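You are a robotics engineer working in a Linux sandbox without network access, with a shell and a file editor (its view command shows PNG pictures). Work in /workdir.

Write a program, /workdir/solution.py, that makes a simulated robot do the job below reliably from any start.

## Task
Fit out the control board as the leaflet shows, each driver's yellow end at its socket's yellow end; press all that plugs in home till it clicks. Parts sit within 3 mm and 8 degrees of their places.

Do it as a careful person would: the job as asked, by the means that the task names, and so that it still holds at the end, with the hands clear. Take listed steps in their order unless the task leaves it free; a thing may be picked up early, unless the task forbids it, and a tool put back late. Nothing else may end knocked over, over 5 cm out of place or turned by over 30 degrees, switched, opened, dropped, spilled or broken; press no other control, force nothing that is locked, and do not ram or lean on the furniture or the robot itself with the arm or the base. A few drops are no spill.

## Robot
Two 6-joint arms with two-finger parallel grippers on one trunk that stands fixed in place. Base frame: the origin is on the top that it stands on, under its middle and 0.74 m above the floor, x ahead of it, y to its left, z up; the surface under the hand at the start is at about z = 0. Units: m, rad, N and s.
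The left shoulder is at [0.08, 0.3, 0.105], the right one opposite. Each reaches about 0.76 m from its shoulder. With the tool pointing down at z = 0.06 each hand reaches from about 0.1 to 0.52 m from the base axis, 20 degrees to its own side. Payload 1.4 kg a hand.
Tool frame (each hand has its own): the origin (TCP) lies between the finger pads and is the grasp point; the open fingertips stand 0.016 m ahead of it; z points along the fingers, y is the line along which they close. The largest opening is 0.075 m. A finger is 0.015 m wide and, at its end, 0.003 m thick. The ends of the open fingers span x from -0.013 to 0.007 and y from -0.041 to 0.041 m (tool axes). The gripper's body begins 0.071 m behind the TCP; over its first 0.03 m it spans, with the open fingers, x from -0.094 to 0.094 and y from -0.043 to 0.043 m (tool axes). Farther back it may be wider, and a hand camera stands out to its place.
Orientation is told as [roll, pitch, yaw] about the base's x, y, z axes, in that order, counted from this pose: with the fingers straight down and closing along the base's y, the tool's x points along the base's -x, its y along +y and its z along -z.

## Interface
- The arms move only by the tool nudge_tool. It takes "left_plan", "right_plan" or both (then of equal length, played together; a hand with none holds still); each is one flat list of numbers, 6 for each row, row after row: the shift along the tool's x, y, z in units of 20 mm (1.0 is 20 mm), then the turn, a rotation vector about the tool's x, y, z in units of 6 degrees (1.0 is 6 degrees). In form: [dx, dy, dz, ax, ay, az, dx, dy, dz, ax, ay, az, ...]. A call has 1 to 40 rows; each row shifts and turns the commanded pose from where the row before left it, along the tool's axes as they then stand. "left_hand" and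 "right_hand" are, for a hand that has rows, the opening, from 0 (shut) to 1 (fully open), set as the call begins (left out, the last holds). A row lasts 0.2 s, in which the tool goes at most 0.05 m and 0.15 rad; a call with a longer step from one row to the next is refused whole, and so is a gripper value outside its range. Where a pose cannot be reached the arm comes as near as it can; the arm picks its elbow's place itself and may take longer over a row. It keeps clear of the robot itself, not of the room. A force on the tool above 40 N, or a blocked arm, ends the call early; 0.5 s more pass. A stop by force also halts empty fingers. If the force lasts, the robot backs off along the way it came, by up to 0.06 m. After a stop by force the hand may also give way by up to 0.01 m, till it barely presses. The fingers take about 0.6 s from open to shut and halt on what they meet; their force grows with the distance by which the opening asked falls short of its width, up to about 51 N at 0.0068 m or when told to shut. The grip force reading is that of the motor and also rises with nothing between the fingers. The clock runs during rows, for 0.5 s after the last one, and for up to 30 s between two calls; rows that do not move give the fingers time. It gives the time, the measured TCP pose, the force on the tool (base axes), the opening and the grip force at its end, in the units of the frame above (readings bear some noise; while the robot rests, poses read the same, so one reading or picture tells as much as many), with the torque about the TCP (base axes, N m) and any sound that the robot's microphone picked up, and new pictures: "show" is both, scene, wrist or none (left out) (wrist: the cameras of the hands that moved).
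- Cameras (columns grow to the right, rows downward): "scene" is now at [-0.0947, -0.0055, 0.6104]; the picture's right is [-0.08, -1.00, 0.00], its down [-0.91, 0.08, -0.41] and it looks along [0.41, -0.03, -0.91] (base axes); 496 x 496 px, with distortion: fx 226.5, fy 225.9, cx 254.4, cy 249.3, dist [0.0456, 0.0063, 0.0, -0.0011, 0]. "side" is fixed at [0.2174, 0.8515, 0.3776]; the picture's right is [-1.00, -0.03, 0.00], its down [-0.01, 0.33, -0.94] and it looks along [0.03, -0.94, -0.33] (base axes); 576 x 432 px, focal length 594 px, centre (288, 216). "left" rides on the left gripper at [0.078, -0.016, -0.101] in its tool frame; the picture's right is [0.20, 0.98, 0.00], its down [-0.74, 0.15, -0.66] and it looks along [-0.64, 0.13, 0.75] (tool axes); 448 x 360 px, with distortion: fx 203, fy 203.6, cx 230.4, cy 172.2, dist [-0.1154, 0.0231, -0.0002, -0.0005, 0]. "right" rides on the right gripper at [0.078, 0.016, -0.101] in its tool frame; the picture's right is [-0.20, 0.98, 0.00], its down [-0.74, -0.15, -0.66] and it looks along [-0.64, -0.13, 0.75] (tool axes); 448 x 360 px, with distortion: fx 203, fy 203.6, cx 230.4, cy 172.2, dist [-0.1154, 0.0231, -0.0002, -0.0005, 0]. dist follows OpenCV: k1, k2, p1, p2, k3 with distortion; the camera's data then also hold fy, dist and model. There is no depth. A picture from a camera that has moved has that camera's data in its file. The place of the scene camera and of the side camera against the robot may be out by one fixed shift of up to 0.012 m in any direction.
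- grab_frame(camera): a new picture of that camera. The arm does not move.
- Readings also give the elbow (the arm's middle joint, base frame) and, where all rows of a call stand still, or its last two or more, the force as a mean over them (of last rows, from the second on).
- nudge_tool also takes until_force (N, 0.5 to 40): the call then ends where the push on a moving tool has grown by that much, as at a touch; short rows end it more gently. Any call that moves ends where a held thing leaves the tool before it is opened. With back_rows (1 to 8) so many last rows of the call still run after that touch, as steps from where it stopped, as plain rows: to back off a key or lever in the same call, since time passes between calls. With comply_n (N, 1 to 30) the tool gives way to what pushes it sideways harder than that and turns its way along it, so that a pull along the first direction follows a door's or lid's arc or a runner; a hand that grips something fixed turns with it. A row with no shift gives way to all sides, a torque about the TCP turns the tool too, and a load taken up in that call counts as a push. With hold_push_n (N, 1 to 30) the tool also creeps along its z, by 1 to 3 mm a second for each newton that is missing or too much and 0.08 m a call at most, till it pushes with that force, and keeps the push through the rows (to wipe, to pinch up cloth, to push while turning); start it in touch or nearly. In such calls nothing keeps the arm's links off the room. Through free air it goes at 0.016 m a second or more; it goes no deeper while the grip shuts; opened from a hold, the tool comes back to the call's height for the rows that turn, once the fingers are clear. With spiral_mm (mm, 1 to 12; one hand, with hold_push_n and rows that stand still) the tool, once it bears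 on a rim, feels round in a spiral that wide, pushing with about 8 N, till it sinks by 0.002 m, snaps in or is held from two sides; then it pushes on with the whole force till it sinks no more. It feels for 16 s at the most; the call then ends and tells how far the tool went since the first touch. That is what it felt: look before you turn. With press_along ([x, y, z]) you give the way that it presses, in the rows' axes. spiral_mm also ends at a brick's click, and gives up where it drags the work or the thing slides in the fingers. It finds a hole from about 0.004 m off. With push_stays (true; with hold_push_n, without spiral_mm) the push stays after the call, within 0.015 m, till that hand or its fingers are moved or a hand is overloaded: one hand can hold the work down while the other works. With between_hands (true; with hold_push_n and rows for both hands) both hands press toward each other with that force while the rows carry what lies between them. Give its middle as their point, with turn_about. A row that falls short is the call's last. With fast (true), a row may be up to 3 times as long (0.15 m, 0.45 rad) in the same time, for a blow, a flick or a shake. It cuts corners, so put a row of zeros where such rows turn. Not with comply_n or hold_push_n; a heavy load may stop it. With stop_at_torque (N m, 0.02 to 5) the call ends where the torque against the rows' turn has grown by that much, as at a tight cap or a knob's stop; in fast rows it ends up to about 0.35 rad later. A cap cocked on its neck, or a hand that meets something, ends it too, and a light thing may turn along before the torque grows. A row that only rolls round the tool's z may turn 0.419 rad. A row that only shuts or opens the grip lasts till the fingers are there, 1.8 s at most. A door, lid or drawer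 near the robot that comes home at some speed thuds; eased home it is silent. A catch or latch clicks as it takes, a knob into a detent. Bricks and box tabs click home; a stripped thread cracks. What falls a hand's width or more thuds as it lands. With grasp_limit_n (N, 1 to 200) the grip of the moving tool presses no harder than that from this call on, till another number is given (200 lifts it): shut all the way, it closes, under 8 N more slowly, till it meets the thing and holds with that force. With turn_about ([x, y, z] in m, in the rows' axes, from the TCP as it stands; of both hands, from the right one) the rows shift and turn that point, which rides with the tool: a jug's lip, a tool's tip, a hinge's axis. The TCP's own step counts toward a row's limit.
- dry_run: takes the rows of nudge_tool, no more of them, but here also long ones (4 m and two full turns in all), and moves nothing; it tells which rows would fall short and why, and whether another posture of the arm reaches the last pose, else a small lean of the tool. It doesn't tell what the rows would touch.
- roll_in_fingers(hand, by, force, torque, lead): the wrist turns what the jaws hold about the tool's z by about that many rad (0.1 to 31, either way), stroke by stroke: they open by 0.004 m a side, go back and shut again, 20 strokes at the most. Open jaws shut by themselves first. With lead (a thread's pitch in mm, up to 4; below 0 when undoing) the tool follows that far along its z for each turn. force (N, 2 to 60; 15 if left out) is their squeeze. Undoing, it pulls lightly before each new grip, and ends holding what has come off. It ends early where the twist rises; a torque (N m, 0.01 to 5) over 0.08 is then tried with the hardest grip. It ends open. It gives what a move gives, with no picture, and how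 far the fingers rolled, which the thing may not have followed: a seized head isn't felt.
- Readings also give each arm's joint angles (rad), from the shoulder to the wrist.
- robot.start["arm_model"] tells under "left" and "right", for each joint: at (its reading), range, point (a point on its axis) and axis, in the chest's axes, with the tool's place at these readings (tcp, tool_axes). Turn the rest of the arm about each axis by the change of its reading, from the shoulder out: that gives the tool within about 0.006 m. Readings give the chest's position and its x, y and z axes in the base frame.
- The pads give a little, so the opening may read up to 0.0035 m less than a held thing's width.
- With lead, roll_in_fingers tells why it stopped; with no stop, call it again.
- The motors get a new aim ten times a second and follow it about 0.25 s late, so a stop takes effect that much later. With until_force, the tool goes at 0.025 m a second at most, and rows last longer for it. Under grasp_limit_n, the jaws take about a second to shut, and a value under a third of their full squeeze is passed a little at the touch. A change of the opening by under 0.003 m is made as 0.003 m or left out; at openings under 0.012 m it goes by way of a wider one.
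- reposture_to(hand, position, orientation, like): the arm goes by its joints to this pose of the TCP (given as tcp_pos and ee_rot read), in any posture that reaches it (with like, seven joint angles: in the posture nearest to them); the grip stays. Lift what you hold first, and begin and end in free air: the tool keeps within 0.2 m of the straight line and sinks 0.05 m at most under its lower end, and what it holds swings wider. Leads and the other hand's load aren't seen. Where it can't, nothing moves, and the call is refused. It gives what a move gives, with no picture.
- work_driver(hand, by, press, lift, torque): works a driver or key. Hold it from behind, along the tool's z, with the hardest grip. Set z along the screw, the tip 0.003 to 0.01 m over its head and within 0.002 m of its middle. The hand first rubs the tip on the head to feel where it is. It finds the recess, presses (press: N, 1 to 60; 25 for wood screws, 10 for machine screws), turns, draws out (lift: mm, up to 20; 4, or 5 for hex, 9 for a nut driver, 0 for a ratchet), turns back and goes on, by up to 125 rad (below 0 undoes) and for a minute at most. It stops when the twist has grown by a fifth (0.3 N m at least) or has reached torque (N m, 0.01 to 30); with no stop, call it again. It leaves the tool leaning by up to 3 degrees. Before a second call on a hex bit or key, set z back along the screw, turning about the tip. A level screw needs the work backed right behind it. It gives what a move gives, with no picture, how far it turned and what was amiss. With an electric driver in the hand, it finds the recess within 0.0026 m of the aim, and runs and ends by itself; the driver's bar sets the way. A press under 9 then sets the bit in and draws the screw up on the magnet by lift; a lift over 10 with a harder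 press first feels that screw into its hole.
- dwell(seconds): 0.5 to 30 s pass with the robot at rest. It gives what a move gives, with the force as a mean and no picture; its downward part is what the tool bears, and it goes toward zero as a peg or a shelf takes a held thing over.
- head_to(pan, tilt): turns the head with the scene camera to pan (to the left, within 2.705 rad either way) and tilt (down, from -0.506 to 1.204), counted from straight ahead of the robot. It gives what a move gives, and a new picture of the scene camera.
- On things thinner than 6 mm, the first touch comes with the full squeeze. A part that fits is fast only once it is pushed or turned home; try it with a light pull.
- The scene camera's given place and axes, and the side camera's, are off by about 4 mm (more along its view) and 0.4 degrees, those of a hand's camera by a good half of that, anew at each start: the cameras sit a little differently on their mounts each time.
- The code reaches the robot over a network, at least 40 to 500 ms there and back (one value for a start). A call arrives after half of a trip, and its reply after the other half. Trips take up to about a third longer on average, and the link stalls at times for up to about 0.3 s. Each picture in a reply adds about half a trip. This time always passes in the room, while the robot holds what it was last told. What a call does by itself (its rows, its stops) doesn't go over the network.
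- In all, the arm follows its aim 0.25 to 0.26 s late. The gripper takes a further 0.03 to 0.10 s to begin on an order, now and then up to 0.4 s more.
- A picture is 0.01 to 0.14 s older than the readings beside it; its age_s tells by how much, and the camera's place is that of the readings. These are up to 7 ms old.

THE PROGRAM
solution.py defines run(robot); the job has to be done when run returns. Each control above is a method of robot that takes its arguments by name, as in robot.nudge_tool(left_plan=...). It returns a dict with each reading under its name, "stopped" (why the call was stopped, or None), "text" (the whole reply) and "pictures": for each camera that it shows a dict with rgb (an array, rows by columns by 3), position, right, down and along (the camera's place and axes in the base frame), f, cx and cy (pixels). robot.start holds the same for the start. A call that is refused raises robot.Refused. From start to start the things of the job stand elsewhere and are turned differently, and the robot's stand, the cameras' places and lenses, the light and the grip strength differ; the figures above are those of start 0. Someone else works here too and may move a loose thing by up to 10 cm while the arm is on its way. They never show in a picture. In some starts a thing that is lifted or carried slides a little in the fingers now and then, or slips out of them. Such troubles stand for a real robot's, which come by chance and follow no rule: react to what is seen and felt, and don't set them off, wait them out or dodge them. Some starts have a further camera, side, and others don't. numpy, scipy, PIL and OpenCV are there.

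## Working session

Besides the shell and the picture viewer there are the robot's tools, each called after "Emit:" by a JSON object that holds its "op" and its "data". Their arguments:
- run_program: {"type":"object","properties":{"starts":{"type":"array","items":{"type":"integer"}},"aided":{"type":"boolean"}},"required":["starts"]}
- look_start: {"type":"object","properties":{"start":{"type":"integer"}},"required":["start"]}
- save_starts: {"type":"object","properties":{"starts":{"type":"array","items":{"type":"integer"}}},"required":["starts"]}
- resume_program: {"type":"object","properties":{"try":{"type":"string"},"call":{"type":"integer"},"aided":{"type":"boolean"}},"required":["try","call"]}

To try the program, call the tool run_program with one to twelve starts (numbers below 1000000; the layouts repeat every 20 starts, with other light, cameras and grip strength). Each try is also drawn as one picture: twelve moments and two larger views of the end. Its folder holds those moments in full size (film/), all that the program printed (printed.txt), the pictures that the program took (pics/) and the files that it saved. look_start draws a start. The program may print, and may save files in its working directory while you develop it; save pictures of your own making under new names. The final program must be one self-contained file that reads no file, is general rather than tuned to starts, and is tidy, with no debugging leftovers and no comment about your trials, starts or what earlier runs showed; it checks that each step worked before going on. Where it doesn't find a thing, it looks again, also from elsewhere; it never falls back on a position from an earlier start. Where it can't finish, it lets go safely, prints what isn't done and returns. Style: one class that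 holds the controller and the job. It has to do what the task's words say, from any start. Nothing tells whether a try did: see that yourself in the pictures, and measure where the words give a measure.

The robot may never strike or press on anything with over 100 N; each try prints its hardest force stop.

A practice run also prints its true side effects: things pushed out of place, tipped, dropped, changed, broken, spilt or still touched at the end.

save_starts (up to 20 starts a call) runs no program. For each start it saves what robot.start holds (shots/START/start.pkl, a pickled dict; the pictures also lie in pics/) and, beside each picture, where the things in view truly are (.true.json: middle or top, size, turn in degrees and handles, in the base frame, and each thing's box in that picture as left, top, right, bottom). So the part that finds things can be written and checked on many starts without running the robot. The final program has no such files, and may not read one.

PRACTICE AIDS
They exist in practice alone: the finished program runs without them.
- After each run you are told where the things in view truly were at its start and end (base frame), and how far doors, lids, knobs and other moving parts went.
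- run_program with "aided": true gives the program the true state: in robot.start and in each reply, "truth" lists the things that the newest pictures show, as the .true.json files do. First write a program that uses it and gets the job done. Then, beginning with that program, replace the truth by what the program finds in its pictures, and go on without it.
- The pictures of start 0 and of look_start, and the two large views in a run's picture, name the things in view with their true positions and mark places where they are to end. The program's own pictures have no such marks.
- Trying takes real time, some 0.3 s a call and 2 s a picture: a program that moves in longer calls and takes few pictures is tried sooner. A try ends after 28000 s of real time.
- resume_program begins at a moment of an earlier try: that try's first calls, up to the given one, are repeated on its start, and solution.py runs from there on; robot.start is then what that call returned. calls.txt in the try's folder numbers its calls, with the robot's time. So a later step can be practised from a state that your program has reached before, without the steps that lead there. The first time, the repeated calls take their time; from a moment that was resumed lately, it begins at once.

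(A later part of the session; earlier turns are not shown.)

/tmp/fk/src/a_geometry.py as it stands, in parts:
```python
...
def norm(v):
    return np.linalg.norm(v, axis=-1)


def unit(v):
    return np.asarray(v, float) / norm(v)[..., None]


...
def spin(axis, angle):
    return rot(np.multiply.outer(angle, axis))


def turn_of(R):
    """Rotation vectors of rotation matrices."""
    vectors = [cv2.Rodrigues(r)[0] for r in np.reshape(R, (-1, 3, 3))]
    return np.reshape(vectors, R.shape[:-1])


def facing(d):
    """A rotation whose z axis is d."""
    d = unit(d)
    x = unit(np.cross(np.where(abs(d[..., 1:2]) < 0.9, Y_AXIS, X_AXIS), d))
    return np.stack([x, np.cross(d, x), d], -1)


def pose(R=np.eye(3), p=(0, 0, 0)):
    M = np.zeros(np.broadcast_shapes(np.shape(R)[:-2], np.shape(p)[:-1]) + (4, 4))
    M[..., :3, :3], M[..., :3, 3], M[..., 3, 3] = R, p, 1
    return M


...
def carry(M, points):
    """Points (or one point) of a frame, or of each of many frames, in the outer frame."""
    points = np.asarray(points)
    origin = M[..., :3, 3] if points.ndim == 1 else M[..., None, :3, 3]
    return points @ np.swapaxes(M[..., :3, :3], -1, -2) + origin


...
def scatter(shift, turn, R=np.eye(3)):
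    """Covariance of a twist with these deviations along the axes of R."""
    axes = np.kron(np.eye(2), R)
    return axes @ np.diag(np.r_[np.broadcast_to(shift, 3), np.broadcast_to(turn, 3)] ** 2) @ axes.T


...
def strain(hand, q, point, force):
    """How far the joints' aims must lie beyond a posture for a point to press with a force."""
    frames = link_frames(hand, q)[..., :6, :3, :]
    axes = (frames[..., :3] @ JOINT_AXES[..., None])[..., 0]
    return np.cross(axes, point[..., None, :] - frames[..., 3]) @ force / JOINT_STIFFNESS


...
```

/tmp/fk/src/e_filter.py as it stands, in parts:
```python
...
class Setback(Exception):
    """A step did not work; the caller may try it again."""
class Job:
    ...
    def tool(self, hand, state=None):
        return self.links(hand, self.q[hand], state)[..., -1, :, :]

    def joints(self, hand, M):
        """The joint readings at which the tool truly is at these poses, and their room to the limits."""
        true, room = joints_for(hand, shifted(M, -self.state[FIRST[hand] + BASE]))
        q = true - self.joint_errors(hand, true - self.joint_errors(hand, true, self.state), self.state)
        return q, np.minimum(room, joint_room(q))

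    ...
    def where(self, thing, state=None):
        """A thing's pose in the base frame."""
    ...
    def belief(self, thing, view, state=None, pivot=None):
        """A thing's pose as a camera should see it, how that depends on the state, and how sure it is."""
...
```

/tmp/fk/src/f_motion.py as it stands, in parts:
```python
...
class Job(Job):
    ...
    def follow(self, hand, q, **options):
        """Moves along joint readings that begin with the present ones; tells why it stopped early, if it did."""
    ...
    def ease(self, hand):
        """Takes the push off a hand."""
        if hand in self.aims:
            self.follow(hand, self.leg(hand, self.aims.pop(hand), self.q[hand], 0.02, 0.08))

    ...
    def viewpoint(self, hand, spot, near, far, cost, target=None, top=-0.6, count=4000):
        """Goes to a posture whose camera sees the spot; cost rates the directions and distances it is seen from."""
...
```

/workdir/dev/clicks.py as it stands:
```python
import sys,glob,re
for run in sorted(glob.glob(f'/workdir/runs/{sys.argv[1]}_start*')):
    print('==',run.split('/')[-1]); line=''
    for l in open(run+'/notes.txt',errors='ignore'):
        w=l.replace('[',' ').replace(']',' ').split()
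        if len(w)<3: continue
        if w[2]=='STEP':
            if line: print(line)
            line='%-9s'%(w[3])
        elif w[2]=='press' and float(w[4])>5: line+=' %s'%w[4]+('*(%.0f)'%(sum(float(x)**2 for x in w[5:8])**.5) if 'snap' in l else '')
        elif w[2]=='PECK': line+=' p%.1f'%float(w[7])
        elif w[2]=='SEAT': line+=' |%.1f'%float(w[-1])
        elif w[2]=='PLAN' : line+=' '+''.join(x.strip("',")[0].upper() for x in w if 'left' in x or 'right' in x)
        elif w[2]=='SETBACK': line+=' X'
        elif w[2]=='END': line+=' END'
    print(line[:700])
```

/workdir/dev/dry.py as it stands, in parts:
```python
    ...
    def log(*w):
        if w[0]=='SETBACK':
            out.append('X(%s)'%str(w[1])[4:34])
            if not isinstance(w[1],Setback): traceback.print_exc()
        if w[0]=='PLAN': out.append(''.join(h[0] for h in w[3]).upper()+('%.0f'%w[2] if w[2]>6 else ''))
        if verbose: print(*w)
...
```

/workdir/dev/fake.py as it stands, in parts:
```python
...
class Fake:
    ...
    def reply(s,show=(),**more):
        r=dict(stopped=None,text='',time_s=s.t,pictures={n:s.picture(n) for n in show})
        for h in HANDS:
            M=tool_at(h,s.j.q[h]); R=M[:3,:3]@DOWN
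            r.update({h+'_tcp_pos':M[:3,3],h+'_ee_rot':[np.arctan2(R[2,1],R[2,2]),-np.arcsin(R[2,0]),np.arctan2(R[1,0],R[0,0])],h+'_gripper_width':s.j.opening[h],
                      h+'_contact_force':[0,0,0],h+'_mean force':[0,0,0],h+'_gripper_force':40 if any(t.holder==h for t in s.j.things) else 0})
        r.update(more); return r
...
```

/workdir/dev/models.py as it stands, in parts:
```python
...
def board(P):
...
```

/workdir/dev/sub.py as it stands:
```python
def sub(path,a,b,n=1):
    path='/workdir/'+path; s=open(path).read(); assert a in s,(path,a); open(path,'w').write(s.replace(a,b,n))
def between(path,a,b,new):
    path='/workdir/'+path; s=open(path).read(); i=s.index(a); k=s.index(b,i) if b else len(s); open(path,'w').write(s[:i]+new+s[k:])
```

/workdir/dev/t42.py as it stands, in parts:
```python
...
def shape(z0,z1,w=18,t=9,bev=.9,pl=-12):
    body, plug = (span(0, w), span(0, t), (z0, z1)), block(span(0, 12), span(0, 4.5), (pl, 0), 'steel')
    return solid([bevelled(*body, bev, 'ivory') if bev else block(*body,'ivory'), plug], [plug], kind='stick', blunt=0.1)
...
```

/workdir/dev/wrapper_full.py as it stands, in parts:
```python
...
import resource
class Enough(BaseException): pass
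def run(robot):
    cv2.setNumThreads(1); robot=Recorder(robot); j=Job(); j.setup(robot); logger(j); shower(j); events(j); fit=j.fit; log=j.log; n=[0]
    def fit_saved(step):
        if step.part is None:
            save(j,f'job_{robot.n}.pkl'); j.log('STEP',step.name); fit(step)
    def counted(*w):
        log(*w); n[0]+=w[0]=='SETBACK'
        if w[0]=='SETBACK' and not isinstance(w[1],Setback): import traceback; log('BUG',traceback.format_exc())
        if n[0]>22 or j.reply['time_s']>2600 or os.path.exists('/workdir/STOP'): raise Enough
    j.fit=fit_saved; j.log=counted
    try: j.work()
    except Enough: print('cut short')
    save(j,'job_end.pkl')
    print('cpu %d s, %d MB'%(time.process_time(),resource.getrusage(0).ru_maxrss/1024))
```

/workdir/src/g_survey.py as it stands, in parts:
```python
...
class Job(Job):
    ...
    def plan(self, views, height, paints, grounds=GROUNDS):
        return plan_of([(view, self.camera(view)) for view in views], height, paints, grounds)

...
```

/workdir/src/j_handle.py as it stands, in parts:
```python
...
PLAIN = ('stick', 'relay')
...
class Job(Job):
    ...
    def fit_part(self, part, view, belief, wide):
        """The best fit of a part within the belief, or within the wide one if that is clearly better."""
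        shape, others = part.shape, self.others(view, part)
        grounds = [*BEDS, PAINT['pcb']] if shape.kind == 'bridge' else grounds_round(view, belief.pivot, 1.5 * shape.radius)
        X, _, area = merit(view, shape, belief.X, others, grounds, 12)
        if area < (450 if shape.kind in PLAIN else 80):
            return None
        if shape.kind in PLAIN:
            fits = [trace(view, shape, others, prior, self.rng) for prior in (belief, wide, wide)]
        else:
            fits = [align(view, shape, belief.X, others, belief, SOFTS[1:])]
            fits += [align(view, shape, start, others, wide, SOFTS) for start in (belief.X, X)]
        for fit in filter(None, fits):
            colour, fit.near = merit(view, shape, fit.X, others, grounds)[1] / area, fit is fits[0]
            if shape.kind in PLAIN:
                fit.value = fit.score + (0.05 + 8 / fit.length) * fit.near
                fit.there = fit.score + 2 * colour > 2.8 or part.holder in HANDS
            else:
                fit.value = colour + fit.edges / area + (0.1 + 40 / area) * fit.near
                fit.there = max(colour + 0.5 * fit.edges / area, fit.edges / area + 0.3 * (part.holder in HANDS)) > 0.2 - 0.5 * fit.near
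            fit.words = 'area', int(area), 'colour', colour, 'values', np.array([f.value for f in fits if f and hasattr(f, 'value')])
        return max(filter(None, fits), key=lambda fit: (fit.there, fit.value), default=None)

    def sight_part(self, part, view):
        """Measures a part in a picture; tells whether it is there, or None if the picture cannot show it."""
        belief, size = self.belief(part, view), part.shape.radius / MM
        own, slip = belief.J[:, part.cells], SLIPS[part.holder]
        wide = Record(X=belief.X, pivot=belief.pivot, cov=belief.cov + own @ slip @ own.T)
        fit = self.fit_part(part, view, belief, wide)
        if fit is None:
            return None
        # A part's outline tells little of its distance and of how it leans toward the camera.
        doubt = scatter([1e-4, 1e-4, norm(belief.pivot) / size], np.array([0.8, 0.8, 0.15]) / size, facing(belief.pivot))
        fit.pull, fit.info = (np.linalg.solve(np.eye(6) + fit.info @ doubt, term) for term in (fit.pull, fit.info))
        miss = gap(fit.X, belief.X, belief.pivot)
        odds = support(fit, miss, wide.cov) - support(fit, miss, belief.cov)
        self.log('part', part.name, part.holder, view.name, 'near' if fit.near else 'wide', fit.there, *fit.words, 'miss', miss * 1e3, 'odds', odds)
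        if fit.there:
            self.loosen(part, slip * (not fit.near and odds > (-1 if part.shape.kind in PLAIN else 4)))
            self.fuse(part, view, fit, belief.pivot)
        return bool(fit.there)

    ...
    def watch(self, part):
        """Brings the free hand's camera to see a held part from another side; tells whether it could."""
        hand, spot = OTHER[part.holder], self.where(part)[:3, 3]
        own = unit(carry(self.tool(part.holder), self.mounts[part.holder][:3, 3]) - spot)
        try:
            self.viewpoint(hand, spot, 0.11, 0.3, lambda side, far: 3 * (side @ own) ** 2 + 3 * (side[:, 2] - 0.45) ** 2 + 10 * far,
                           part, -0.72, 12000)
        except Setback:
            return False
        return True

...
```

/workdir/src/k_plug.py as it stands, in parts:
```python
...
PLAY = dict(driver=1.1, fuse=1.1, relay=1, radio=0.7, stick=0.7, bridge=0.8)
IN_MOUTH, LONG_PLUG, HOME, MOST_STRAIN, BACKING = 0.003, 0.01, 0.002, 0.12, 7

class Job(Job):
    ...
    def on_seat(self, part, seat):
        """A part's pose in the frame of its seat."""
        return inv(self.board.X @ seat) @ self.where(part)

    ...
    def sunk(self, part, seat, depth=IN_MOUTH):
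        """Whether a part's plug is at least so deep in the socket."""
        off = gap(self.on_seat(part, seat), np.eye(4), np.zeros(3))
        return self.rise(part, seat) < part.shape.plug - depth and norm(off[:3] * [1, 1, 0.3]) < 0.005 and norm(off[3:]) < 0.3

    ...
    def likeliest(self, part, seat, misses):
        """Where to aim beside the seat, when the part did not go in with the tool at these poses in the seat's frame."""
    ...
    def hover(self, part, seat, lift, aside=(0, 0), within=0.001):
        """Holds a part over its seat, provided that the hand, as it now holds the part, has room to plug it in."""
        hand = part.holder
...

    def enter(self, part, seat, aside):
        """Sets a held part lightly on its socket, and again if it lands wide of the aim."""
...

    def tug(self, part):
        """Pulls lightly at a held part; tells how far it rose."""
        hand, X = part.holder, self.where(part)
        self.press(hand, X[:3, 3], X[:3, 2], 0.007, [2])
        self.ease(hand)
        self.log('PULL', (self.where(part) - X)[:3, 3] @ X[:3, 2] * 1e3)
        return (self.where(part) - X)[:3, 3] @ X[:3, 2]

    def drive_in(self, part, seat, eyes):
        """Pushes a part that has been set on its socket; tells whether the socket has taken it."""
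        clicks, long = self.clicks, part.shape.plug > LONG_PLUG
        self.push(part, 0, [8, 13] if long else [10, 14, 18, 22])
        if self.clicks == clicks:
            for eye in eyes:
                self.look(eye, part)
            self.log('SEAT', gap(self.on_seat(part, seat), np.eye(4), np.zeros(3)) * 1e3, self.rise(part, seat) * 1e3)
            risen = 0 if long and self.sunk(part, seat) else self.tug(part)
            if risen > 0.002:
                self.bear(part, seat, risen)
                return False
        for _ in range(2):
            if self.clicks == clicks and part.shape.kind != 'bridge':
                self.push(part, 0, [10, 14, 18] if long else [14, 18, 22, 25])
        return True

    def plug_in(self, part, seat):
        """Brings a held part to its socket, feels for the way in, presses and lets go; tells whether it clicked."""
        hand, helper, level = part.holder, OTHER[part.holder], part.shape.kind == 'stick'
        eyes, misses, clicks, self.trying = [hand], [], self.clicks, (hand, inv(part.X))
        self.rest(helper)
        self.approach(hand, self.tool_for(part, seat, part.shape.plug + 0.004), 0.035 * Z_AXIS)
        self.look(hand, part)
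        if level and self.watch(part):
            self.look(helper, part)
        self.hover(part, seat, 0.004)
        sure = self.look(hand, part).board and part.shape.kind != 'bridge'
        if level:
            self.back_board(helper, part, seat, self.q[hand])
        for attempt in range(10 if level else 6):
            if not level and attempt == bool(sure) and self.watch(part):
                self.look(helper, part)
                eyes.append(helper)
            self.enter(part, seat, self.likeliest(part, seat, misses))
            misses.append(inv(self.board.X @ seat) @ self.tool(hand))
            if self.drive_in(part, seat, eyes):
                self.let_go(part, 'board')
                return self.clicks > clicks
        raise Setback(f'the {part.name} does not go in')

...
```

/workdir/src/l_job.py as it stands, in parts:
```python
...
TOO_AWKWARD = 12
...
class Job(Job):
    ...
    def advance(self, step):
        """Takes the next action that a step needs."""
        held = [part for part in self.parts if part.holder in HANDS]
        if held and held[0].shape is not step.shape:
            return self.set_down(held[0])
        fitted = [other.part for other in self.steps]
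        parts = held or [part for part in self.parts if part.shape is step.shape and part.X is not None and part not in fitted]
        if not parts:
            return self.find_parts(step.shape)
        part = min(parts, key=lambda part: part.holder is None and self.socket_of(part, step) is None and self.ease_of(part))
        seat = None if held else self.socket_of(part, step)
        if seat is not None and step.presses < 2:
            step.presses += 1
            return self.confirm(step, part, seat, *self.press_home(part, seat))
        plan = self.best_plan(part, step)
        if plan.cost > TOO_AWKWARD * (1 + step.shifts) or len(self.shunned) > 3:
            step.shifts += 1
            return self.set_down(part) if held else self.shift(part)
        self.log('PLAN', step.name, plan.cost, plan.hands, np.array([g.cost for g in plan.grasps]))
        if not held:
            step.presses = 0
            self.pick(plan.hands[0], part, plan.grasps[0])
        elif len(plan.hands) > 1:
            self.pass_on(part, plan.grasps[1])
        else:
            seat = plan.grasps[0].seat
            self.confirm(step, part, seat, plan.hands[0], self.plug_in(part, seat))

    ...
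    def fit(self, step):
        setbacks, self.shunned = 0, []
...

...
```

```bash
cd /workdir/dev; python3 clicks.py 023 | cut -c1-420
```

```text
== 023_start41
X         LR LR R p6.0 10 14 18 22*(18) END
Y         LR LR R p6.2 10 14 18 22*(18) END
Z1        LR LR X LR R p4.7 10 14 18*(12) END
Z2        LR LR R p5.7 p4.6 p5.3 10 14 18 22*(18) END
extruder  LR X LR LR X LR X LR RLR LR R p6.9 10 14 18*(16) END
10        RL RL L p6.7 p6.9 p7.2 10 14 18*(18) END
15        RL RL L p6.6 p7.4 p7.6 p8.0 10 14 18 22 |6.4 p6.8 10 14 18*(16) END
30        LR LR X LR R p6.1 10 14 18*(16) END
relay     LR LR R p6.3 p7.2 p7.4 p7.0 10 14 18*(13) END
radio     L LRL X LRL X LRL X L p4.5 10 14 18*(16) END
memory    R R X RLR X R X R R 7 p10.7 p11.5 p10.6 p11.7 8 13 |11.3 p12.2 p10.8 p7.2 8 13*(13) END
fan       R R p10.9 8 13 |0.8 END
== 023_start42
X         LR LR R p5.2 p5.2 p6.0 10 14 18*(15) END
Y         LR LR R p5.1 10 14 18*(15) END
Z1        LR LR R p5.3 p5.3 10 14 18*(16) END
Z2        LR LR R p5.9 p6.9 p5.6 10 14 18*(16) END
extruder  LR LR R p5.2 p5.8 p6.3 p6.8 10 14 18 |5.4 14 18 14 18 END L X LR LR X LR R p5.0 10 14 18 |2.5 14 18 14 18 END 12 18 22 26 30 34 END 12 18 22 26 30 34*(27) END
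10        RL RL X RL X RL X RL L p8.7 p8.1 p8.7 p7.5 10 14 18*(17) END
15        RL RL L p6.7 p6.1 10 14 18*(15) END
30        RL RL L p6.1 10 14 18 22*(19) END
relay     LR LR R p6.6 10 14 18*(15) END
radio     L L p4.8 p3.5 p2.6 10*(10) END
memory    RL RL L 7 p12.3 p8.3 8 13*(13) END
fan       R R p9.1 8 13 |1.3 END
== 023_start43
X         LRL LRL RL X RL L p5.8 p6.8 p6.0 p5.8 10 14 18 22 |5.5 14 18 22 25 14 18 22 25 END 12 18 22 26 30 34 END 12 18 22 26 30 34 END L L p4.4 10 14 18 22*(18) END
Y         LRL LRL RL L p6.7 p7.0 p6.4 10 14 18*(15) END
Z1        LRL LRL RL X RL L p6.2 10 14 18*(15) END
Z2        LRL LRL X RL RL L p4.8 10 14 18 22*(17) END
extruder  LR LR R p4.6 p5.3 10 14 18*(15) END
10        LRL LRL RL X RL X RL L p5.6 p4.8 10 14 18 22*(16) END
15        RL RL L p6.5 10 14 18 22*(17) END
30        RL RL L p6.6 10 14 18 22*(17) END
relay     LR LR X LR RLR LR R p8.3 p8.3 p7.6 p8.2 10 14 18*(15) END
radio     L L p4.3 p6.0 p3.7 p4.1 10 14*(10) END
memory    R R 7 p12.0 p12.4 p9.1 p11.3 8 13 |9.9 p12.1 p11.3 p11.0 p11.6 X RLR X R 7 p8.9 p8.7 p8.8 p8.7 X RLR LRL X LR
== 023_start46
X         LR LR X LR LR R p5.4 p5.7 10 14 18*(16) END
Y         LR LR R p5.1 p5.7 10 14 18*(16) END
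Z1        LR LR R p5.7 10 14 18 |3.2 p7.3 p7.0 10 14 18 22 |6.1 14 18 22 14 18 22 END L L p5.4 10 14 18 22 |3.6 p7.9 10 14 18 22 |9.2 p6.2 p7.5 10 14 18 22 |7.6 p14.2 p14.2 p14.3 p13.8 10 14 18 22 |4.0 14 18 22 25 14 18 22 25 END 12 18 22 26 30 34 END 12 18 22 26 30 34 END L L p5.4 p5.2 10 14 18 22 |2.5 p6.8 10 14 18 22*(17) END
Z2        X X X X X X X
== 023_start47
X         LR LR R p4.9 p5.4 p4.8 10 14 18 22*(19) END
Y         LR LR R p6.8 10 14 18*(14) END
Z1        LR LR R p5.7 p5.3 10 14 18*(13) END
Z2        LR LR R p5.5 p5.4 p5.0 10 14 18*(16) END
extruder  LR LR R p5.7 10 14 18 22*(18) END
10        RLR RLR X RL RL X RL X LR LR R p6.0 10 14 18*(15) END
15        RL RL L p6.2 10 14 18*(17) END
30        RL RL L p6.6 10 14 18*(16) END
relay     X LRL RL L p6.9 10 14 18*(14) END
radio     L L p4.5 p4.6 p5.2 p4.7 10 14 18 22 |4.3 p6.8 p5.9 10 14 18 22 |5.1 p6.3 p6.5 p6.2 10 14 18 22 |6.7 p6.8 p8.0 10 14 18 22 |7.6 p7.1 p6.5 10 14 18 22 |5.8 p5.5 p6.0 p7.9 p7.7 10 14 18 22 |6.7 X L p4.5 p5.1 p4.8 p6.5 10 14 18 22 |5.8 p7.5 p5.7 p6.0 p3.1 X LRL X LRL X LR LR R p5.1 p5.6 10 14*(11) END
memory    RL RL L 7 p7.5 8 13 |5.2 10 14*(10) END
fan       R R p8.6 8 13 |2.0 END
== 023_start48
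X         LR LR X LR R p4.7 p5.8 p6.3 10 14 18 22 |4.6 14 18 22 14 18 22 END L L p5.9 10 14 18 22 |5.9 p6.3 10 14 18 22 |3.7 p6.2 p6.4 p9.6 p8.9 10 14 18 22 |7.7 14 18 22 25 14 18 22 25 END L X L L p7.2 p6.3 p7.2 p6.9 10 14 18 22 |6.5 p5.4 10 14 18 22*(17) END
Y         LR LR R p5.6 10 14 18*(15) END
Z1        LR LR R p4.7 10 14 18 22*(18) END
Z2        LR LR R p4.2 p4.2 p3.7 p6.0 10 14 18 22*(17) END
extruder  LR LR X LR R p4.1 10 14 18 22 |2.4 p5.8 10 14 18 22*(17) END
10        RL RL L p6.3 10 14 18*(14) END
15        RL RL L p6.1 10 14 18*(14) END
30        RL RL L p5.4 p6.5 p5.7 10 14 18*(15) END
relay     LR LR R p8.0 p7.5 10 14 18 22*(18) END
radio     L LRL X L p5.3 10*(8) END
memory    R R 7 p9.9 p9.8 p10.6 p10.6 8 13 |10.2 p12.2 p11.6 p11.3 p12.1 8 13 |12.0 p12.9 p12.6 p11.6 p11.3 8 13 |10.6 p12.1 p12.9 p14.9 p12.9 8 13 |13.1 p12.6 p12.0 p11.5 p12.3 8 13 |12.4 p12.6 p11.6 p12.5 p11.5 8 13 |14.9 p10.8 p11.7 p10.1 8 13*(11) END
fan       R R p5.4 8 13 |1.3 END
== 023_start49
X         X LR LR R p6.7 10 14 18 22*(17) END
Y         LR LR X LR R p5.1 10 14 18*(17) END
Z1        LR LR X LR R p7.9 10 14 18 22 |3.6 p6.4 10 14 18 22*(19) END
Z2        LR LR R p7.0 p9.1 p6.5 p7.7 10 14 18*(15) END
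extruder  LR LR X LR X RL RL L p3.6 10 14 18 22 |2.0 p5.5 10 14 18*(14) END
10        RL RL L p5.7 p8.3 p6.3 p5.6 10 14 18*(17) END
15        RL RL L p5.3 10 14 18*(14) END
30        RL RL X RL X RL RL X RL L p6.0 10 14 18 22*(18) END
relay     LR LR R p8.0 p7.3 p7.4 10 14 18*(14) END
radio     L L p4.5 p6.3 p5.3 10 14*(10) END
memory    RL RL L 7 p8.6 8 13*(13) END
fan       RL RL L p7.6 8 13 |2.9 END 12 18 22 26 30 34 END 12 18 22 26 30 34 END
== 023_start50
X         LR X LR LR R p5.7 10 14 18*(15) END
Y         LR LR R p4.7 p4.6 10 14 18 22*(21) END
Z1        LR LR R p3.9 p5.0 p4.7 10 14 18 22*(17) END
Z2        LR LR R p6.1 p4.9 p5.1 p5.1 10 14 18*(15) END
extruder  LR LR R p4.8 10 14 18*(14) END
10        RL RL X RL L p5.6 10 14 18*(15) END
15        RL RL L p5.9 10 14 18*(14) END
30        RL RL L p5.4 10 14 18*(14) END
relay     LR LR R p7.7 p7.6 p8.0 p9.0 10 14 18 22*(16) END
radio     L LRL X L p5.3 10 14*(10) END
memory    RL RLR LRL RL L 7 p9.2 p9.2 p9.2 p8.8 8 13 |10.9 10 14 18 10 14 18 END L L X L 7 p9.8 p11.5 p10.9 p10.2 8 13 |11.8 p12.0 p11.5 8 13 |12.3 p12.4 p12.2 p12.4 p12.8 8 13 |12.2 p12.3 8 13 |12.2 p13.5 p13.8 p12.8 p12.3 8 13 |12.3 10 14 18 10 14 18 END L X L L X L X LRL X RL RLR X RLR X RLR LRL RL X RL L X RL RL L
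== 023_start51
X         LR X LR X LR LR R p5.1 p5.4 p4.8 p4.3 10 14 18*(13) END
Y         LR LR R p5.4 10 14 18 22 |5.2 p5.7 10 14 18*(14) END
Z1        LR LR R p4.3 p5.0 10 14 18 22*(16) END
Z2        LR LR X LR R p6.1 10 14 18 22 |3.4 p7.2 10 14 18*(14) END
extruder  LR X LR LR R p4.6 10 14 18 22*(16) END
10        RL RL LR LR X LR R p6.5 10 14 18 22*(19) END
15        RL RL L p6.9 10 14 18*(14) END
30        RL RL X RL X RL L p5.2 10 14 18*(15) END
relay     LR LR R p8.9 p6.8 10 14 18 22*(18) END
radio     L L p4.3 p6.6 p5.3 p5.0 10 14*(12) END
memory    RL RL L 7 p9.2 p9.3 p9.0 p10.8 8 13 |9.0 10 14 10 14 END L X RL R X RL L 7 p10.5 p10.0 p10.9 p9.6 X L 7 p9.2 p12.6 p9.6 p10.5 8 13 |9.7 p11.6 p12.1 p12.2 p12.2 8 13 |11.1 p12.8 p12.7 p11.7 p11.6 8 13 |11.6 p12.1 p13.1 p12.3 p12.6 8 13 |11.4 p12.3 p12.0 p11.9 p12.0 8 13 |12.5 10 14 10 14 END L L 7 p10.6 p10.6 p10.4 p10.2 8 13 |10.1 p12.1 p12.1 p13.1 p13.0 8 13 |10.9 p11.4 p12.7 8 13 |12.4 p13.9 p13.0 p12.6 p
== 023_start53
X         LRL LRL RL X RL L p5.2 10 14 18*(16) END
Y         LRL LRL RL L p4.5 10 14 18*(13) END
Z1        LR LR R p5.3 p6.8 p5.6 10 14 18*(16) END
Z2        LR LR R p4.7 10 14 18*(16) END
extruder  LR LR R p4.7 10 14 18*(14) END
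10        RL X RL RL L p5.6 10 14 18 22 |6.2 p6.0 p9.4 p6.4 p5.6 10 14 18*(15) END
15        RL RL X RL L p6.7 10 14 18*(15) END
30        RL RL L p5.4 10 14 18 22*(19) END
relay     LRL LRL RL L p7.8 10 14 18 22*(19) END
radio     L L p4.7 p6.5 p4.7 p3.9 10 14 18*(15) END
memory    RL RL L 7 p9.9 p8.4 8 13 |5.6 10 14 18 10 14 18 END 7 10*(10) END
fan       RLR RLR X RLR X RLR X RLR X L X RL RL L p3.8 8 13 |1.8 END
== 023_start54
X         LR LR X LR R p7.4 10 14 18*(17) END
Y         LR LR R p4.6 p5.0 p5.5 10 14 18*(14) END
Z1        LR LR R p8.8 p5.2 10 14 18 22*(18) END
Z2        LR LR R p4.7 10 14 18*(15) END
extruder  LR LR X LR X LR R p5.0 10 14 18*(15) END
10        RL RL L p6.7 10 14 18*(15) END
15        RL RL L p8.4 10 14 18 22 |6.5 p8.1 p6.5 10 14 18 22*(18) END
30        RL RL L p6.5 p5.9 p6.4 p8.0 10 14 18*(15) END
relay     LR LR R p6.7 10 14 18 22*(17) END
radio     L L p5.2 10 14*(10) END
memory    R R X R R 7 p6.4 8 13*(13) END
fan       R R p1.6 8 13 |2.6 END 12 18 22 26 30 34 END
== 023_start56
X         LRL LRL RL L p4.7 p4.5 p5.7 p5.0 10 14 18 22*(16) END
Y         LR LR R p3.8 p5.5 p4.5 10 14 18*(15) END
Z1        LR LR R p4.5 10 14 18*(14) END
Z2        LR LR R p3.5 10 14 18 22*(18) END
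extruder  LR LR X LR R p4.9 p4.8 p5.5 10 14 18 22*(18) END
10        RL RL X RL RL L p5.9 10 14 18 22*(16) END
15        RL RL X RL X RL RL L p5.6 10 14 18 22*(17) END
30        LR LR X LR X LR LR X LR X LR R p5.9 10 14 18*(15) END
relay     LR LR R p5.7 10 14 18*(15) END
radio     L L p4.5 p4.3 p3.8 p3.4 10 14*(13) END
memory    RL RLR LRL RL X RL L 7 p11.8 p12.1 8 13 |12.2 p14.4 p10.6 p12.3 p8.9 8 13*(10) END
fan       R R p6.9 8 13 |1.1 END
```

```bash
cd /workdir; cp -r src dev/src_023; cat > dev/e1.py <<'EOF'
from sub import *
sub('src/k_plug.py','''    def tug(self, part):''','''    def plug_tip(self, part, seat):
        """Where the end of a part's plug is in the frame of its seat."""
        return carry(self.on_seat(part, seat), -part.shape.plug * Z_AXIS)

    def lean(self, part, seat, aim, skew, force, rows=2):
        """Leads a plug's end toward an aim while it presses with a force, both in the seat's frame. The push stays."""
        hand, X = part.holder, self.board.X @ seat @ pose(spin(Y_AXIS, skew), aim)
        q = self.joints(hand, X @ pose(p=part.shape.plug * Z_AXIS) @ inv(part.X))[0]
        q = q + strain(hand, q, X[:3, 3], (self.board.X @ seat)[:3, :3] @ force)
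        if self.follow(hand, np.linspace(self.aims.pop(hand, self.q[hand]), q, rows + 1)):
            raise Setback(f'the {part.name} is held off its socket')
        self.aims[hand] = q
        self.log('LEAN', np.array(aim) * 1e3, np.array(force), 'at', self.plug_tip(part, seat) * 1e3, turn_of(self.on_seat(part, seat)[:3, :3]) * 10,
                 (self.board.X @ seat)[:3, :3].T @ self.reply[hand + '_contact_force'], self.reply.get('heard', ''))
        return self.plug_tip(part, seat)

    def feel_in(self, part, seat, reach):
        """Strokes one edge of a level plug up and down till the socket catches it, then draws the rest in sideways."""
        hand, aim, light = part.holder, np.array([-0.0025, 0, 0]), np.array([0, 0, -4.0])
        self.hover(part, seat @ pose(spin(Y_AXIS, SKEWED), aim), 0.003)
        bend = strain(hand, self.q[hand], (self.board.X @ seat)[:3, 3], Z_AXIS)
        lag = 0.002 + 3 * bend ** 2 @ JOINT_STIFFNESS
        self.log('FEEL', 'lag', lag * 1e3, 'up', (self.board.X @ seat)[2, 1])
        first = tip = self.lean(part, seat, aim, SKEWED, light, 5)
        for way in (1, -1, 1):
            while way * tip[1] < reach and way * (aim - tip)[1] < lag and tip[2] > first[2] - 0.003:
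                aim[1] += 0.002 * way
                tip = self.lean(part, seat, aim, SKEWED, light)
            if way * tip[1] < reach and way < 0:
                break
        for k, force in enumerate((1, 1.5, 2, 2.5, 3, 3)):
            if tip[0] < reach and tip[2] > first[2] - 0.003:
                tip = self.lean(part, seat, [tip[0], tip[1] + 0.003 * (-1) ** k, 0], SKEWED, light + force * X_AXIS)
        self.lean(part, seat, tip * [1, 1, 0], 0, 1.5 * light + X_AXIS, 5)
        self.ease(hand)
        self.log('FELT', self.plug_tip(part, seat) * 1e3)

    def tug(self, part):''')
sub('src/k_plug.py','IN_MOUTH, LONG_PLUG, HOME, MOST_STRAIN, BACKING = 0.003, 0.01, 0.002, 0.12, 7','IN_MOUTH, LONG_PLUG, HOME, MOST_STRAIN, BACKING, SKEWED = 0.004, 0.01, 0.002, 0.12, 7, 0.12')
sub('src/k_plug.py','''            risen = 0 if long and self.sunk(part, seat) else self.tug(part)
''','''            if part.shape.kind == 'stick' and not self.sunk(part, seat):
                return False
            risen = 0 if long and self.sunk(part, seat) else self.tug(part)
''')
sub('src/k_plug.py','range(10 if level else 6)','range(3 if level else 6)')
sub('src/k_plug.py','''            self.enter(part, seat, self.likeliest(part, seat, misses))
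''','''            if level:
                self.feel_in(part, seat, 0.0035 + 0.002 * attempt)
            else:
                self.enter(part, seat, self.likeliest(part, seat, misses))
''')
sub('src/j_handle.py','''fit.value = fit.score + (0.05 + 8 / fit.length) * fit.near''','''fit.value = fit.score + (0.05 + 8 / fit.length + 0.4 * (part.holder in HANDS)) * fit.near''')
sub('src/j_handle.py','''        doubt = scatter([1e-4, 1e-4, norm(belief.pivot) / size], np.array([0.8, 0.8, 0.15]) / size, facing(belief.pivot))''',
'''        lean = 2.2 if part.shape.kind in PLAIN else 0.8
        doubt = scatter([1e-4, 1e-4, norm(belief.pivot) / size], np.array([lean, lean, 0.15]) / size, facing(belief.pivot))''')
between('src/j_handle.py','''        hand, spot = OTHER[part.holder], self.where(part)[:3, 3]''','''        except Setback:''','''        hand, spot, axis = OTHER[part.holder], self.where(part)[:3, 3], self.where(part)[:3, 2] * [1, 1, 0]
        own = unit(carry(self.tool(part.holder), self.mounts[part.holder][:3, 3]) - spot)

        def cost(side, far):
            return 3 * ((side @ own) ** 2 + (side[:, 2] - 0.45) ** 2 + np.maximum(side @ axis, 0) * (part.shape.kind == 'stick')) + 10 * far

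        try:
            self.viewpoint(hand, spot, 0.11, 0.3, cost, part, -0.72, 12000)
''')
sub('src/l_job.py','''        if plan.cost > TOO_AWKWARD * (1 + step.shifts) or len(self.shunned) > 3:''','''        if plan.cost > TOO_AWKWARD * (1 + step.shifts) or len(self.shunned) > 3:''')
EOF
cd dev; python3 e1.py; cd ..; sed -e "s/^    try: j.work()/    try:\n        j.first_look()\n        for k in ONLY: j.fit(j.steps[k])\n        for h in HANDS: j.attempt(j.clear_away,h)/" -e "s/^class Enough/ONLY=[10]\nclass Enough/" -e "s/n\[0\]>22 or j.reply\['time_s'\]>2600/n[0]>6 or j.reply['time_s']>900/" dev/wrapper_full.py > dev/wrapper_some.py; cat dev/wrapper_some.py; sed -n 1,60p dev/dry.py; cat dev/fake.py | head -70
```

```text
import sys,os,shutil
if not os.path.exists('src'): shutil.copytree('/workdir/src','src',ignore=shutil.ignore_patterns('__pycache__'))
sys.path[:0]=['/workdir/dev']
from rec import *
sys.path.insert(0,os.path.abspath('src'))
from l_job import *
import resource
ONLY=[10]
class Enough(BaseException): pass
def run(robot):
    cv2.setNumThreads(1); robot=Recorder(robot); j=Job(); j.setup(robot); logger(j); shower(j); events(j); fit=j.fit; log=j.log; n=[0]
    def fit_saved(step):
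        if step.part is None:
            save(j,f'job_{robot.n}.pkl'); j.log('STEP',step.name); fit(step)
    def counted(*w):
        log(*w); n[0]+=w[0]=='SETBACK'
        if w[0]=='SETBACK' and not isinstance(w[1],Setback): import traceback; log('BUG',traceback.format_exc())
        if n[0]>6 or j.reply['time_s']>900 or os.path.exists('/workdir/STOP'): raise Enough
    j.fit=fit_saved; j.log=counted
    try:
        j.first_look()
        for k in ONLY: j.fit(j.steps[k])
        for h in HANDS: j.attempt(j.clear_away,h)
    except Enough: print('cut short')
    save(j,'job_end.pkl')
    print('cpu %d s, %d MB'%(time.process_time(),resource.getrusage(0).ru_maxrss/1024))
"""Planning-only run: true poses, no pictures, presses always click."""
from fake import *
import importlib,time,traceback,runpy
if os.environ.get('BUILT'): globals().update(runpy.run_path(os.environ['BUILT']))
else: from l_job import *
cv2.setNumThreads(1)
def dry(n,seed=0,verbose=False):
    f=Fake(n,seed); j=Job(); j.setup(f); j.rng=np.random.default_rng(seed); j.state[:54]=f.j.state[:54]; f.picture=lambda name:None; out=[]
    def log(*w):
        if w[0]=='SETBACK':
            out.append('X(%s)'%str(w[1])[4:34])
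            if not isinstance(w[1],Setback): traceback.print_exc()
        if w[0]=='PLAN': out.append(''.join(h[0] for h in w[3]).upper()+('%.0f'%w[2] if w[2]>6 else ''))
        if verbose: print(*w)
    j.log=log; T={t.name:t for t in f.j.things}; j.place(j.board,T['control board'].X,0)
    j.balance('scene',f.st['pictures']['scene']); j.find_leaflet(j.view_of('scene',f.st['pictures']['scene']))
    for h in HANDS: j.view_of(h,f.st['pictures'][h])
    for t in f.j.things:
        if t.name=='parts board': j.place(j.trays['left' if t.X[1,3]>j.board.X[1,3] else 'right'],t.X,0)
    free=[t for t in f.j.things if hasattr(t.shape,'kind') and getattr(t.shape,'plug',None)]; twin={}
    for p in j.parts:
        t=[t for t in free if t.shape.kind==p.shape.kind and t.shape.colour==p.shape.colour]
        if t: free.remove(t[0]); twin[id(p)]=t[0]
    def find(shape):
        for p in j.parts:
            if p.X is None and id(p) in twin:
                t=twin[id(p)]; X=f.j.where(t); t.X,t.holder=X,None; j.lay(p,X); t.X=p.X
        if not any(p.shape is shape and p.X is not None and p.holder is None for p in j.parts): raise Setback('not in the truth')
    def look(hand,part):
        j.nudge(hand); t=twin[id(part)]
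        if part.holder in HANDS and t.holder==part.holder: part.X=t.X.copy()
        return Record(board=True,part=True)
    def push(part,travel,forces):
        j.slide(part.holder,shifted(j.tool(part.holder),-j.where(part)[:3,2]*(travel if forces[-1]<6 else part.shape.plug-.001)))
        j.clicks+=forces[-1]>6 and part.shape.kind!='bridge'
    j.find_parts,j.look,j.push,j.press,j.snap,j.sight_board=find,look,push,lambda *a:None,lambda h:None,lambda v:True
    j.first_look=lambda:True; j.fence_in(0); fit=j.fit
    def fit2(step):
        if step.part is None: out.append('|'+step.name.split()[0][:4]); fit(step)
    j.fit=fit2; t0=time.process_time()
    import io,contextlib
    with contextlib.redirect_stdout(sys.stdout if verbose else io.StringIO()): j.work()
    print(n,'undone',[s.name for s in j.steps if s.part is None],'sim %d cpu %d'%(f.t,time.process_time()-t0),' '.join(out)[:900],flush=True)
if __name__=='__main__':
    for n in sys.argv[1:]: dry(int(n)%20,int(n)//20,bool(os.environ.get('V')))
"""Kinematic stand-in for the robot, drawn with my own models."""
from rec import *
from e_filter import *
import json,copy
def truth(s):
    out=[]
    for c in ('scene','left','right'):
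        for t in json.load(open(f'/workdir/shots/{s}/pics/000_{c}.true.json'))['things']:
            if not any(t['name']==u['name'] and t['centre']==u['centre'] for u in out): out.append(t)
    return out
class Fake:
    class Refused(Exception): pass
    def __init__(s,n,seed=0):
        st=pickle.load(open(f'/workdir/shots/{n}/start.pkl','rb')); s.st=st; s.rng=np.random.default_rng(seed); s.t=0; s.calls=0; s.pics=0
        s.j=j=Job(); j.setup(Record(start=st)); j.things=[]; s.aim={h:tool_reading(st,h) for h in HANDS}
        for h in HANDS: j.state[FIRST[h]+OFFSET]=s.rng.normal(size=6)*.015; j.state[FIRST[h]+MOUNT]=s.rng.normal(size=6)*.002
        def add(name,shape,X): t=Record(name=name,shape=shape,X=X,holder=None,cells=np.arange(0)); j.things.append(t); return t
        fz=['red','blue','green']; lf=False
        for t in truth(n):
            c=np.array(t['centre']); Rz=spin(Z_AXIS,np.radians(t['yaw'])); X=pose(Rz,[*c[:2],0]); nm=t['name']
            if nm=='control board': s.board=add(nm,board_shape(),shifted(X,.0029*Z_AXIS)); yb=c[1]
            elif nm=='leaflet': lf=add(nm,solid([wedge((0,0,193,-210,210),(267,186,195,-210,210),'paper')]),X@pose(spin(Z_AXIS,np.pi/2),[0,-.0965,0]))
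            elif nm=='parts board': add(nm,parts_board_shape('left' if t['size'][0]<.23 else 'right'),X)
            else:
                sh={'axis':lambda:driver_shape('blue'),'extr':lambda:driver_shape('red'),'blad':lambda:fuse_shape(fz.pop().replace('red','scarlet')),'bed ':relay_shape,'radi':radio_shape,'memo':stick_shape,'fan ':bridge_shape}[nm[:4]]()
                tl=np.radians(t['tilt']); R=Rz@(spin(X_AXIS,tl) if nm[:4] in('memo','fan ') or t['tilt']>150 else spin(Y_AXIS,tl))
                if nm[:4]=='memo': R=Rz@spin(X_AXIS,tl)
                add(nm,sh,pose(R,c-R@sh.middle))
        if not lf: add('leaflet',solid([wedge((0,0,193,-210,210),(267,186,195,-210,210),'paper')]),pose(p=[s.board.X[0,3]+.16,yb+.05,0]))
        s.start=s.reply(('scene',)+HANDS)
    def picture(s,name):
        s.pics+=1; j=s.j; p=dict(s.st['pictures'][name]); v=j.view_of(name,p); C=j.camera(v); lens=v.lens; win=np.array([(0,0),lens.size])
        shapes=[(t.shape,j.where(t)) for t in j.things]+j.arm_shapes('left')+j.arm_shapes('right')
        img=np.zeros((lens.size[1]*2,lens.size[0]*2,3),F32)+PAINT['wood']; best=np.zeros(img.shape[:2],F32)
        for sh,X in shapes:
            w=window_of(lens,carry(inv(C)@X,sh.verts),30)
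            if np.diff(w,axis=0).min()<1: continue
            k,n=render(lens,w,sh,inv(C)@X); m=n>crop(best,w,2)
            up=[1,1]+[.72+.28*([-X[2,0],X[2,0],-X[2,1],X[2,1],-X[2,2],X[2,2],0][min(q[1],6)]) for q in sh.keys[2:]]
            col=sh.colours*np.array(up,F32)[:,None]; col[1]=50; crop(img,w,2)[m]=col[k[m]]; crop(best,w,2)[m]=n[m]
        p['rgb']=np.clip(blur(halved(img),.6)+s.rng.normal(size=v.rgb.shape)*2,0,255).astype(np.uint8)
        if name!='scene':
            G=tool_at(name,j.q[name])@j.mounts[name]; p.update(position=G[:3,3],right=G[:3,0],down=G[:3,1],along=G[:3,2])
        return p
    def reply(s,show=(),**more):
        r=dict(stopped=None,text='',time_s=s.t,pictures={n:s.picture(n) for n in show})
        for h in HANDS:
            M=tool_at(h,s.j.q[h]); R=M[:3,:3]@DOWN
            r.update({h+'_tcp_pos':M[:3,3],h+'_ee_rot':[np.arctan2(R[2,1],R[2,2]),-np.arcsin(R[2,0]),np.arctan2(R[1,0],R[0,0])],h+'_gripper_width':s.j.opening[h],
                      h+'_contact_force':[0,0,0],h+'_mean force':[0,0,0],h+'_gripper_force':40 if any(t.holder==h for t in s.j.things) else 0})
        r.update(more); return r
    def grab_frame(s,camera): return dict(pictures={camera:s.picture(camera)})
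    def fingers(s,h,w):
        j=s.j; M=j.tool(h)
        for t in j.things:
            if getattr(t.shape,'skin',None) is None: continue
            X=inv(M)@j.where(t); P=carry(X,t.shape.skin); P=P[(P[:,2]<.0152)&(P[:,2]>-.02)&(P[:,0]<.007)&(P[:,0]>-.0053+(P[:,2]-.0137)*.89)&(abs(P[:,1])<j.opening[h]/2+.002)]
            if len(P) and np.ptp(P[:,1])>w:
                if not any(u.holder==OTHER[h] for u in [t]): X[1,3]-=(P[:,1].max()+P[:,1].min())/2
                t.also=t.holder if t.holder not in(None,h) else getattr(t,'also',None); t.X,t.holder=X,h; j.opening[h]=np.ptp(P[:,1])-.001; return
            if t.holder==h: t.X,t.holder=j.where(t),None
        j.opening[h]=w
    def nudge_tool(s,show=None,**kw):
        s.calls+=1; moved=[]
        for h in HANDS:
            if h+'_plan' not in kw: continue
            rows=np.reshape(kw[h+'_plan'],(-1,6)); moved.append(h); s.t+=.2*len(rows)+.7
            assert 1<=len(rows)<=40 and norm(rows[:,:3]).max()<=2.5 and norm(rows[:,3:]).max()*np.radians(6)<=.15,(len(rows),norm(rows[:,:3]).max(),norm(rows[:,3:]).max())
            if h+'_hand' in kw: s.fingers(h,kw[h+'_hand']*.075)
            for r in rows:
```

```bash
cd /workdir/dev; time python3 dry.py 1; cp wrapper_some.py ../solution.py
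```

```text
1 undone [] sim 637 cpu 53 |X LR LR R |Y LR LR R |Z1 LR LR R |Z2 LR LR R |extr LR LR R |10 RL RL L |15 RLR9 RLR8 LR R |30 RL RL L |rela LR LR R |radi L L |memo R R |fan R R
real	0m56.129s
user	0m55.575s
sys	0m0.195s
```

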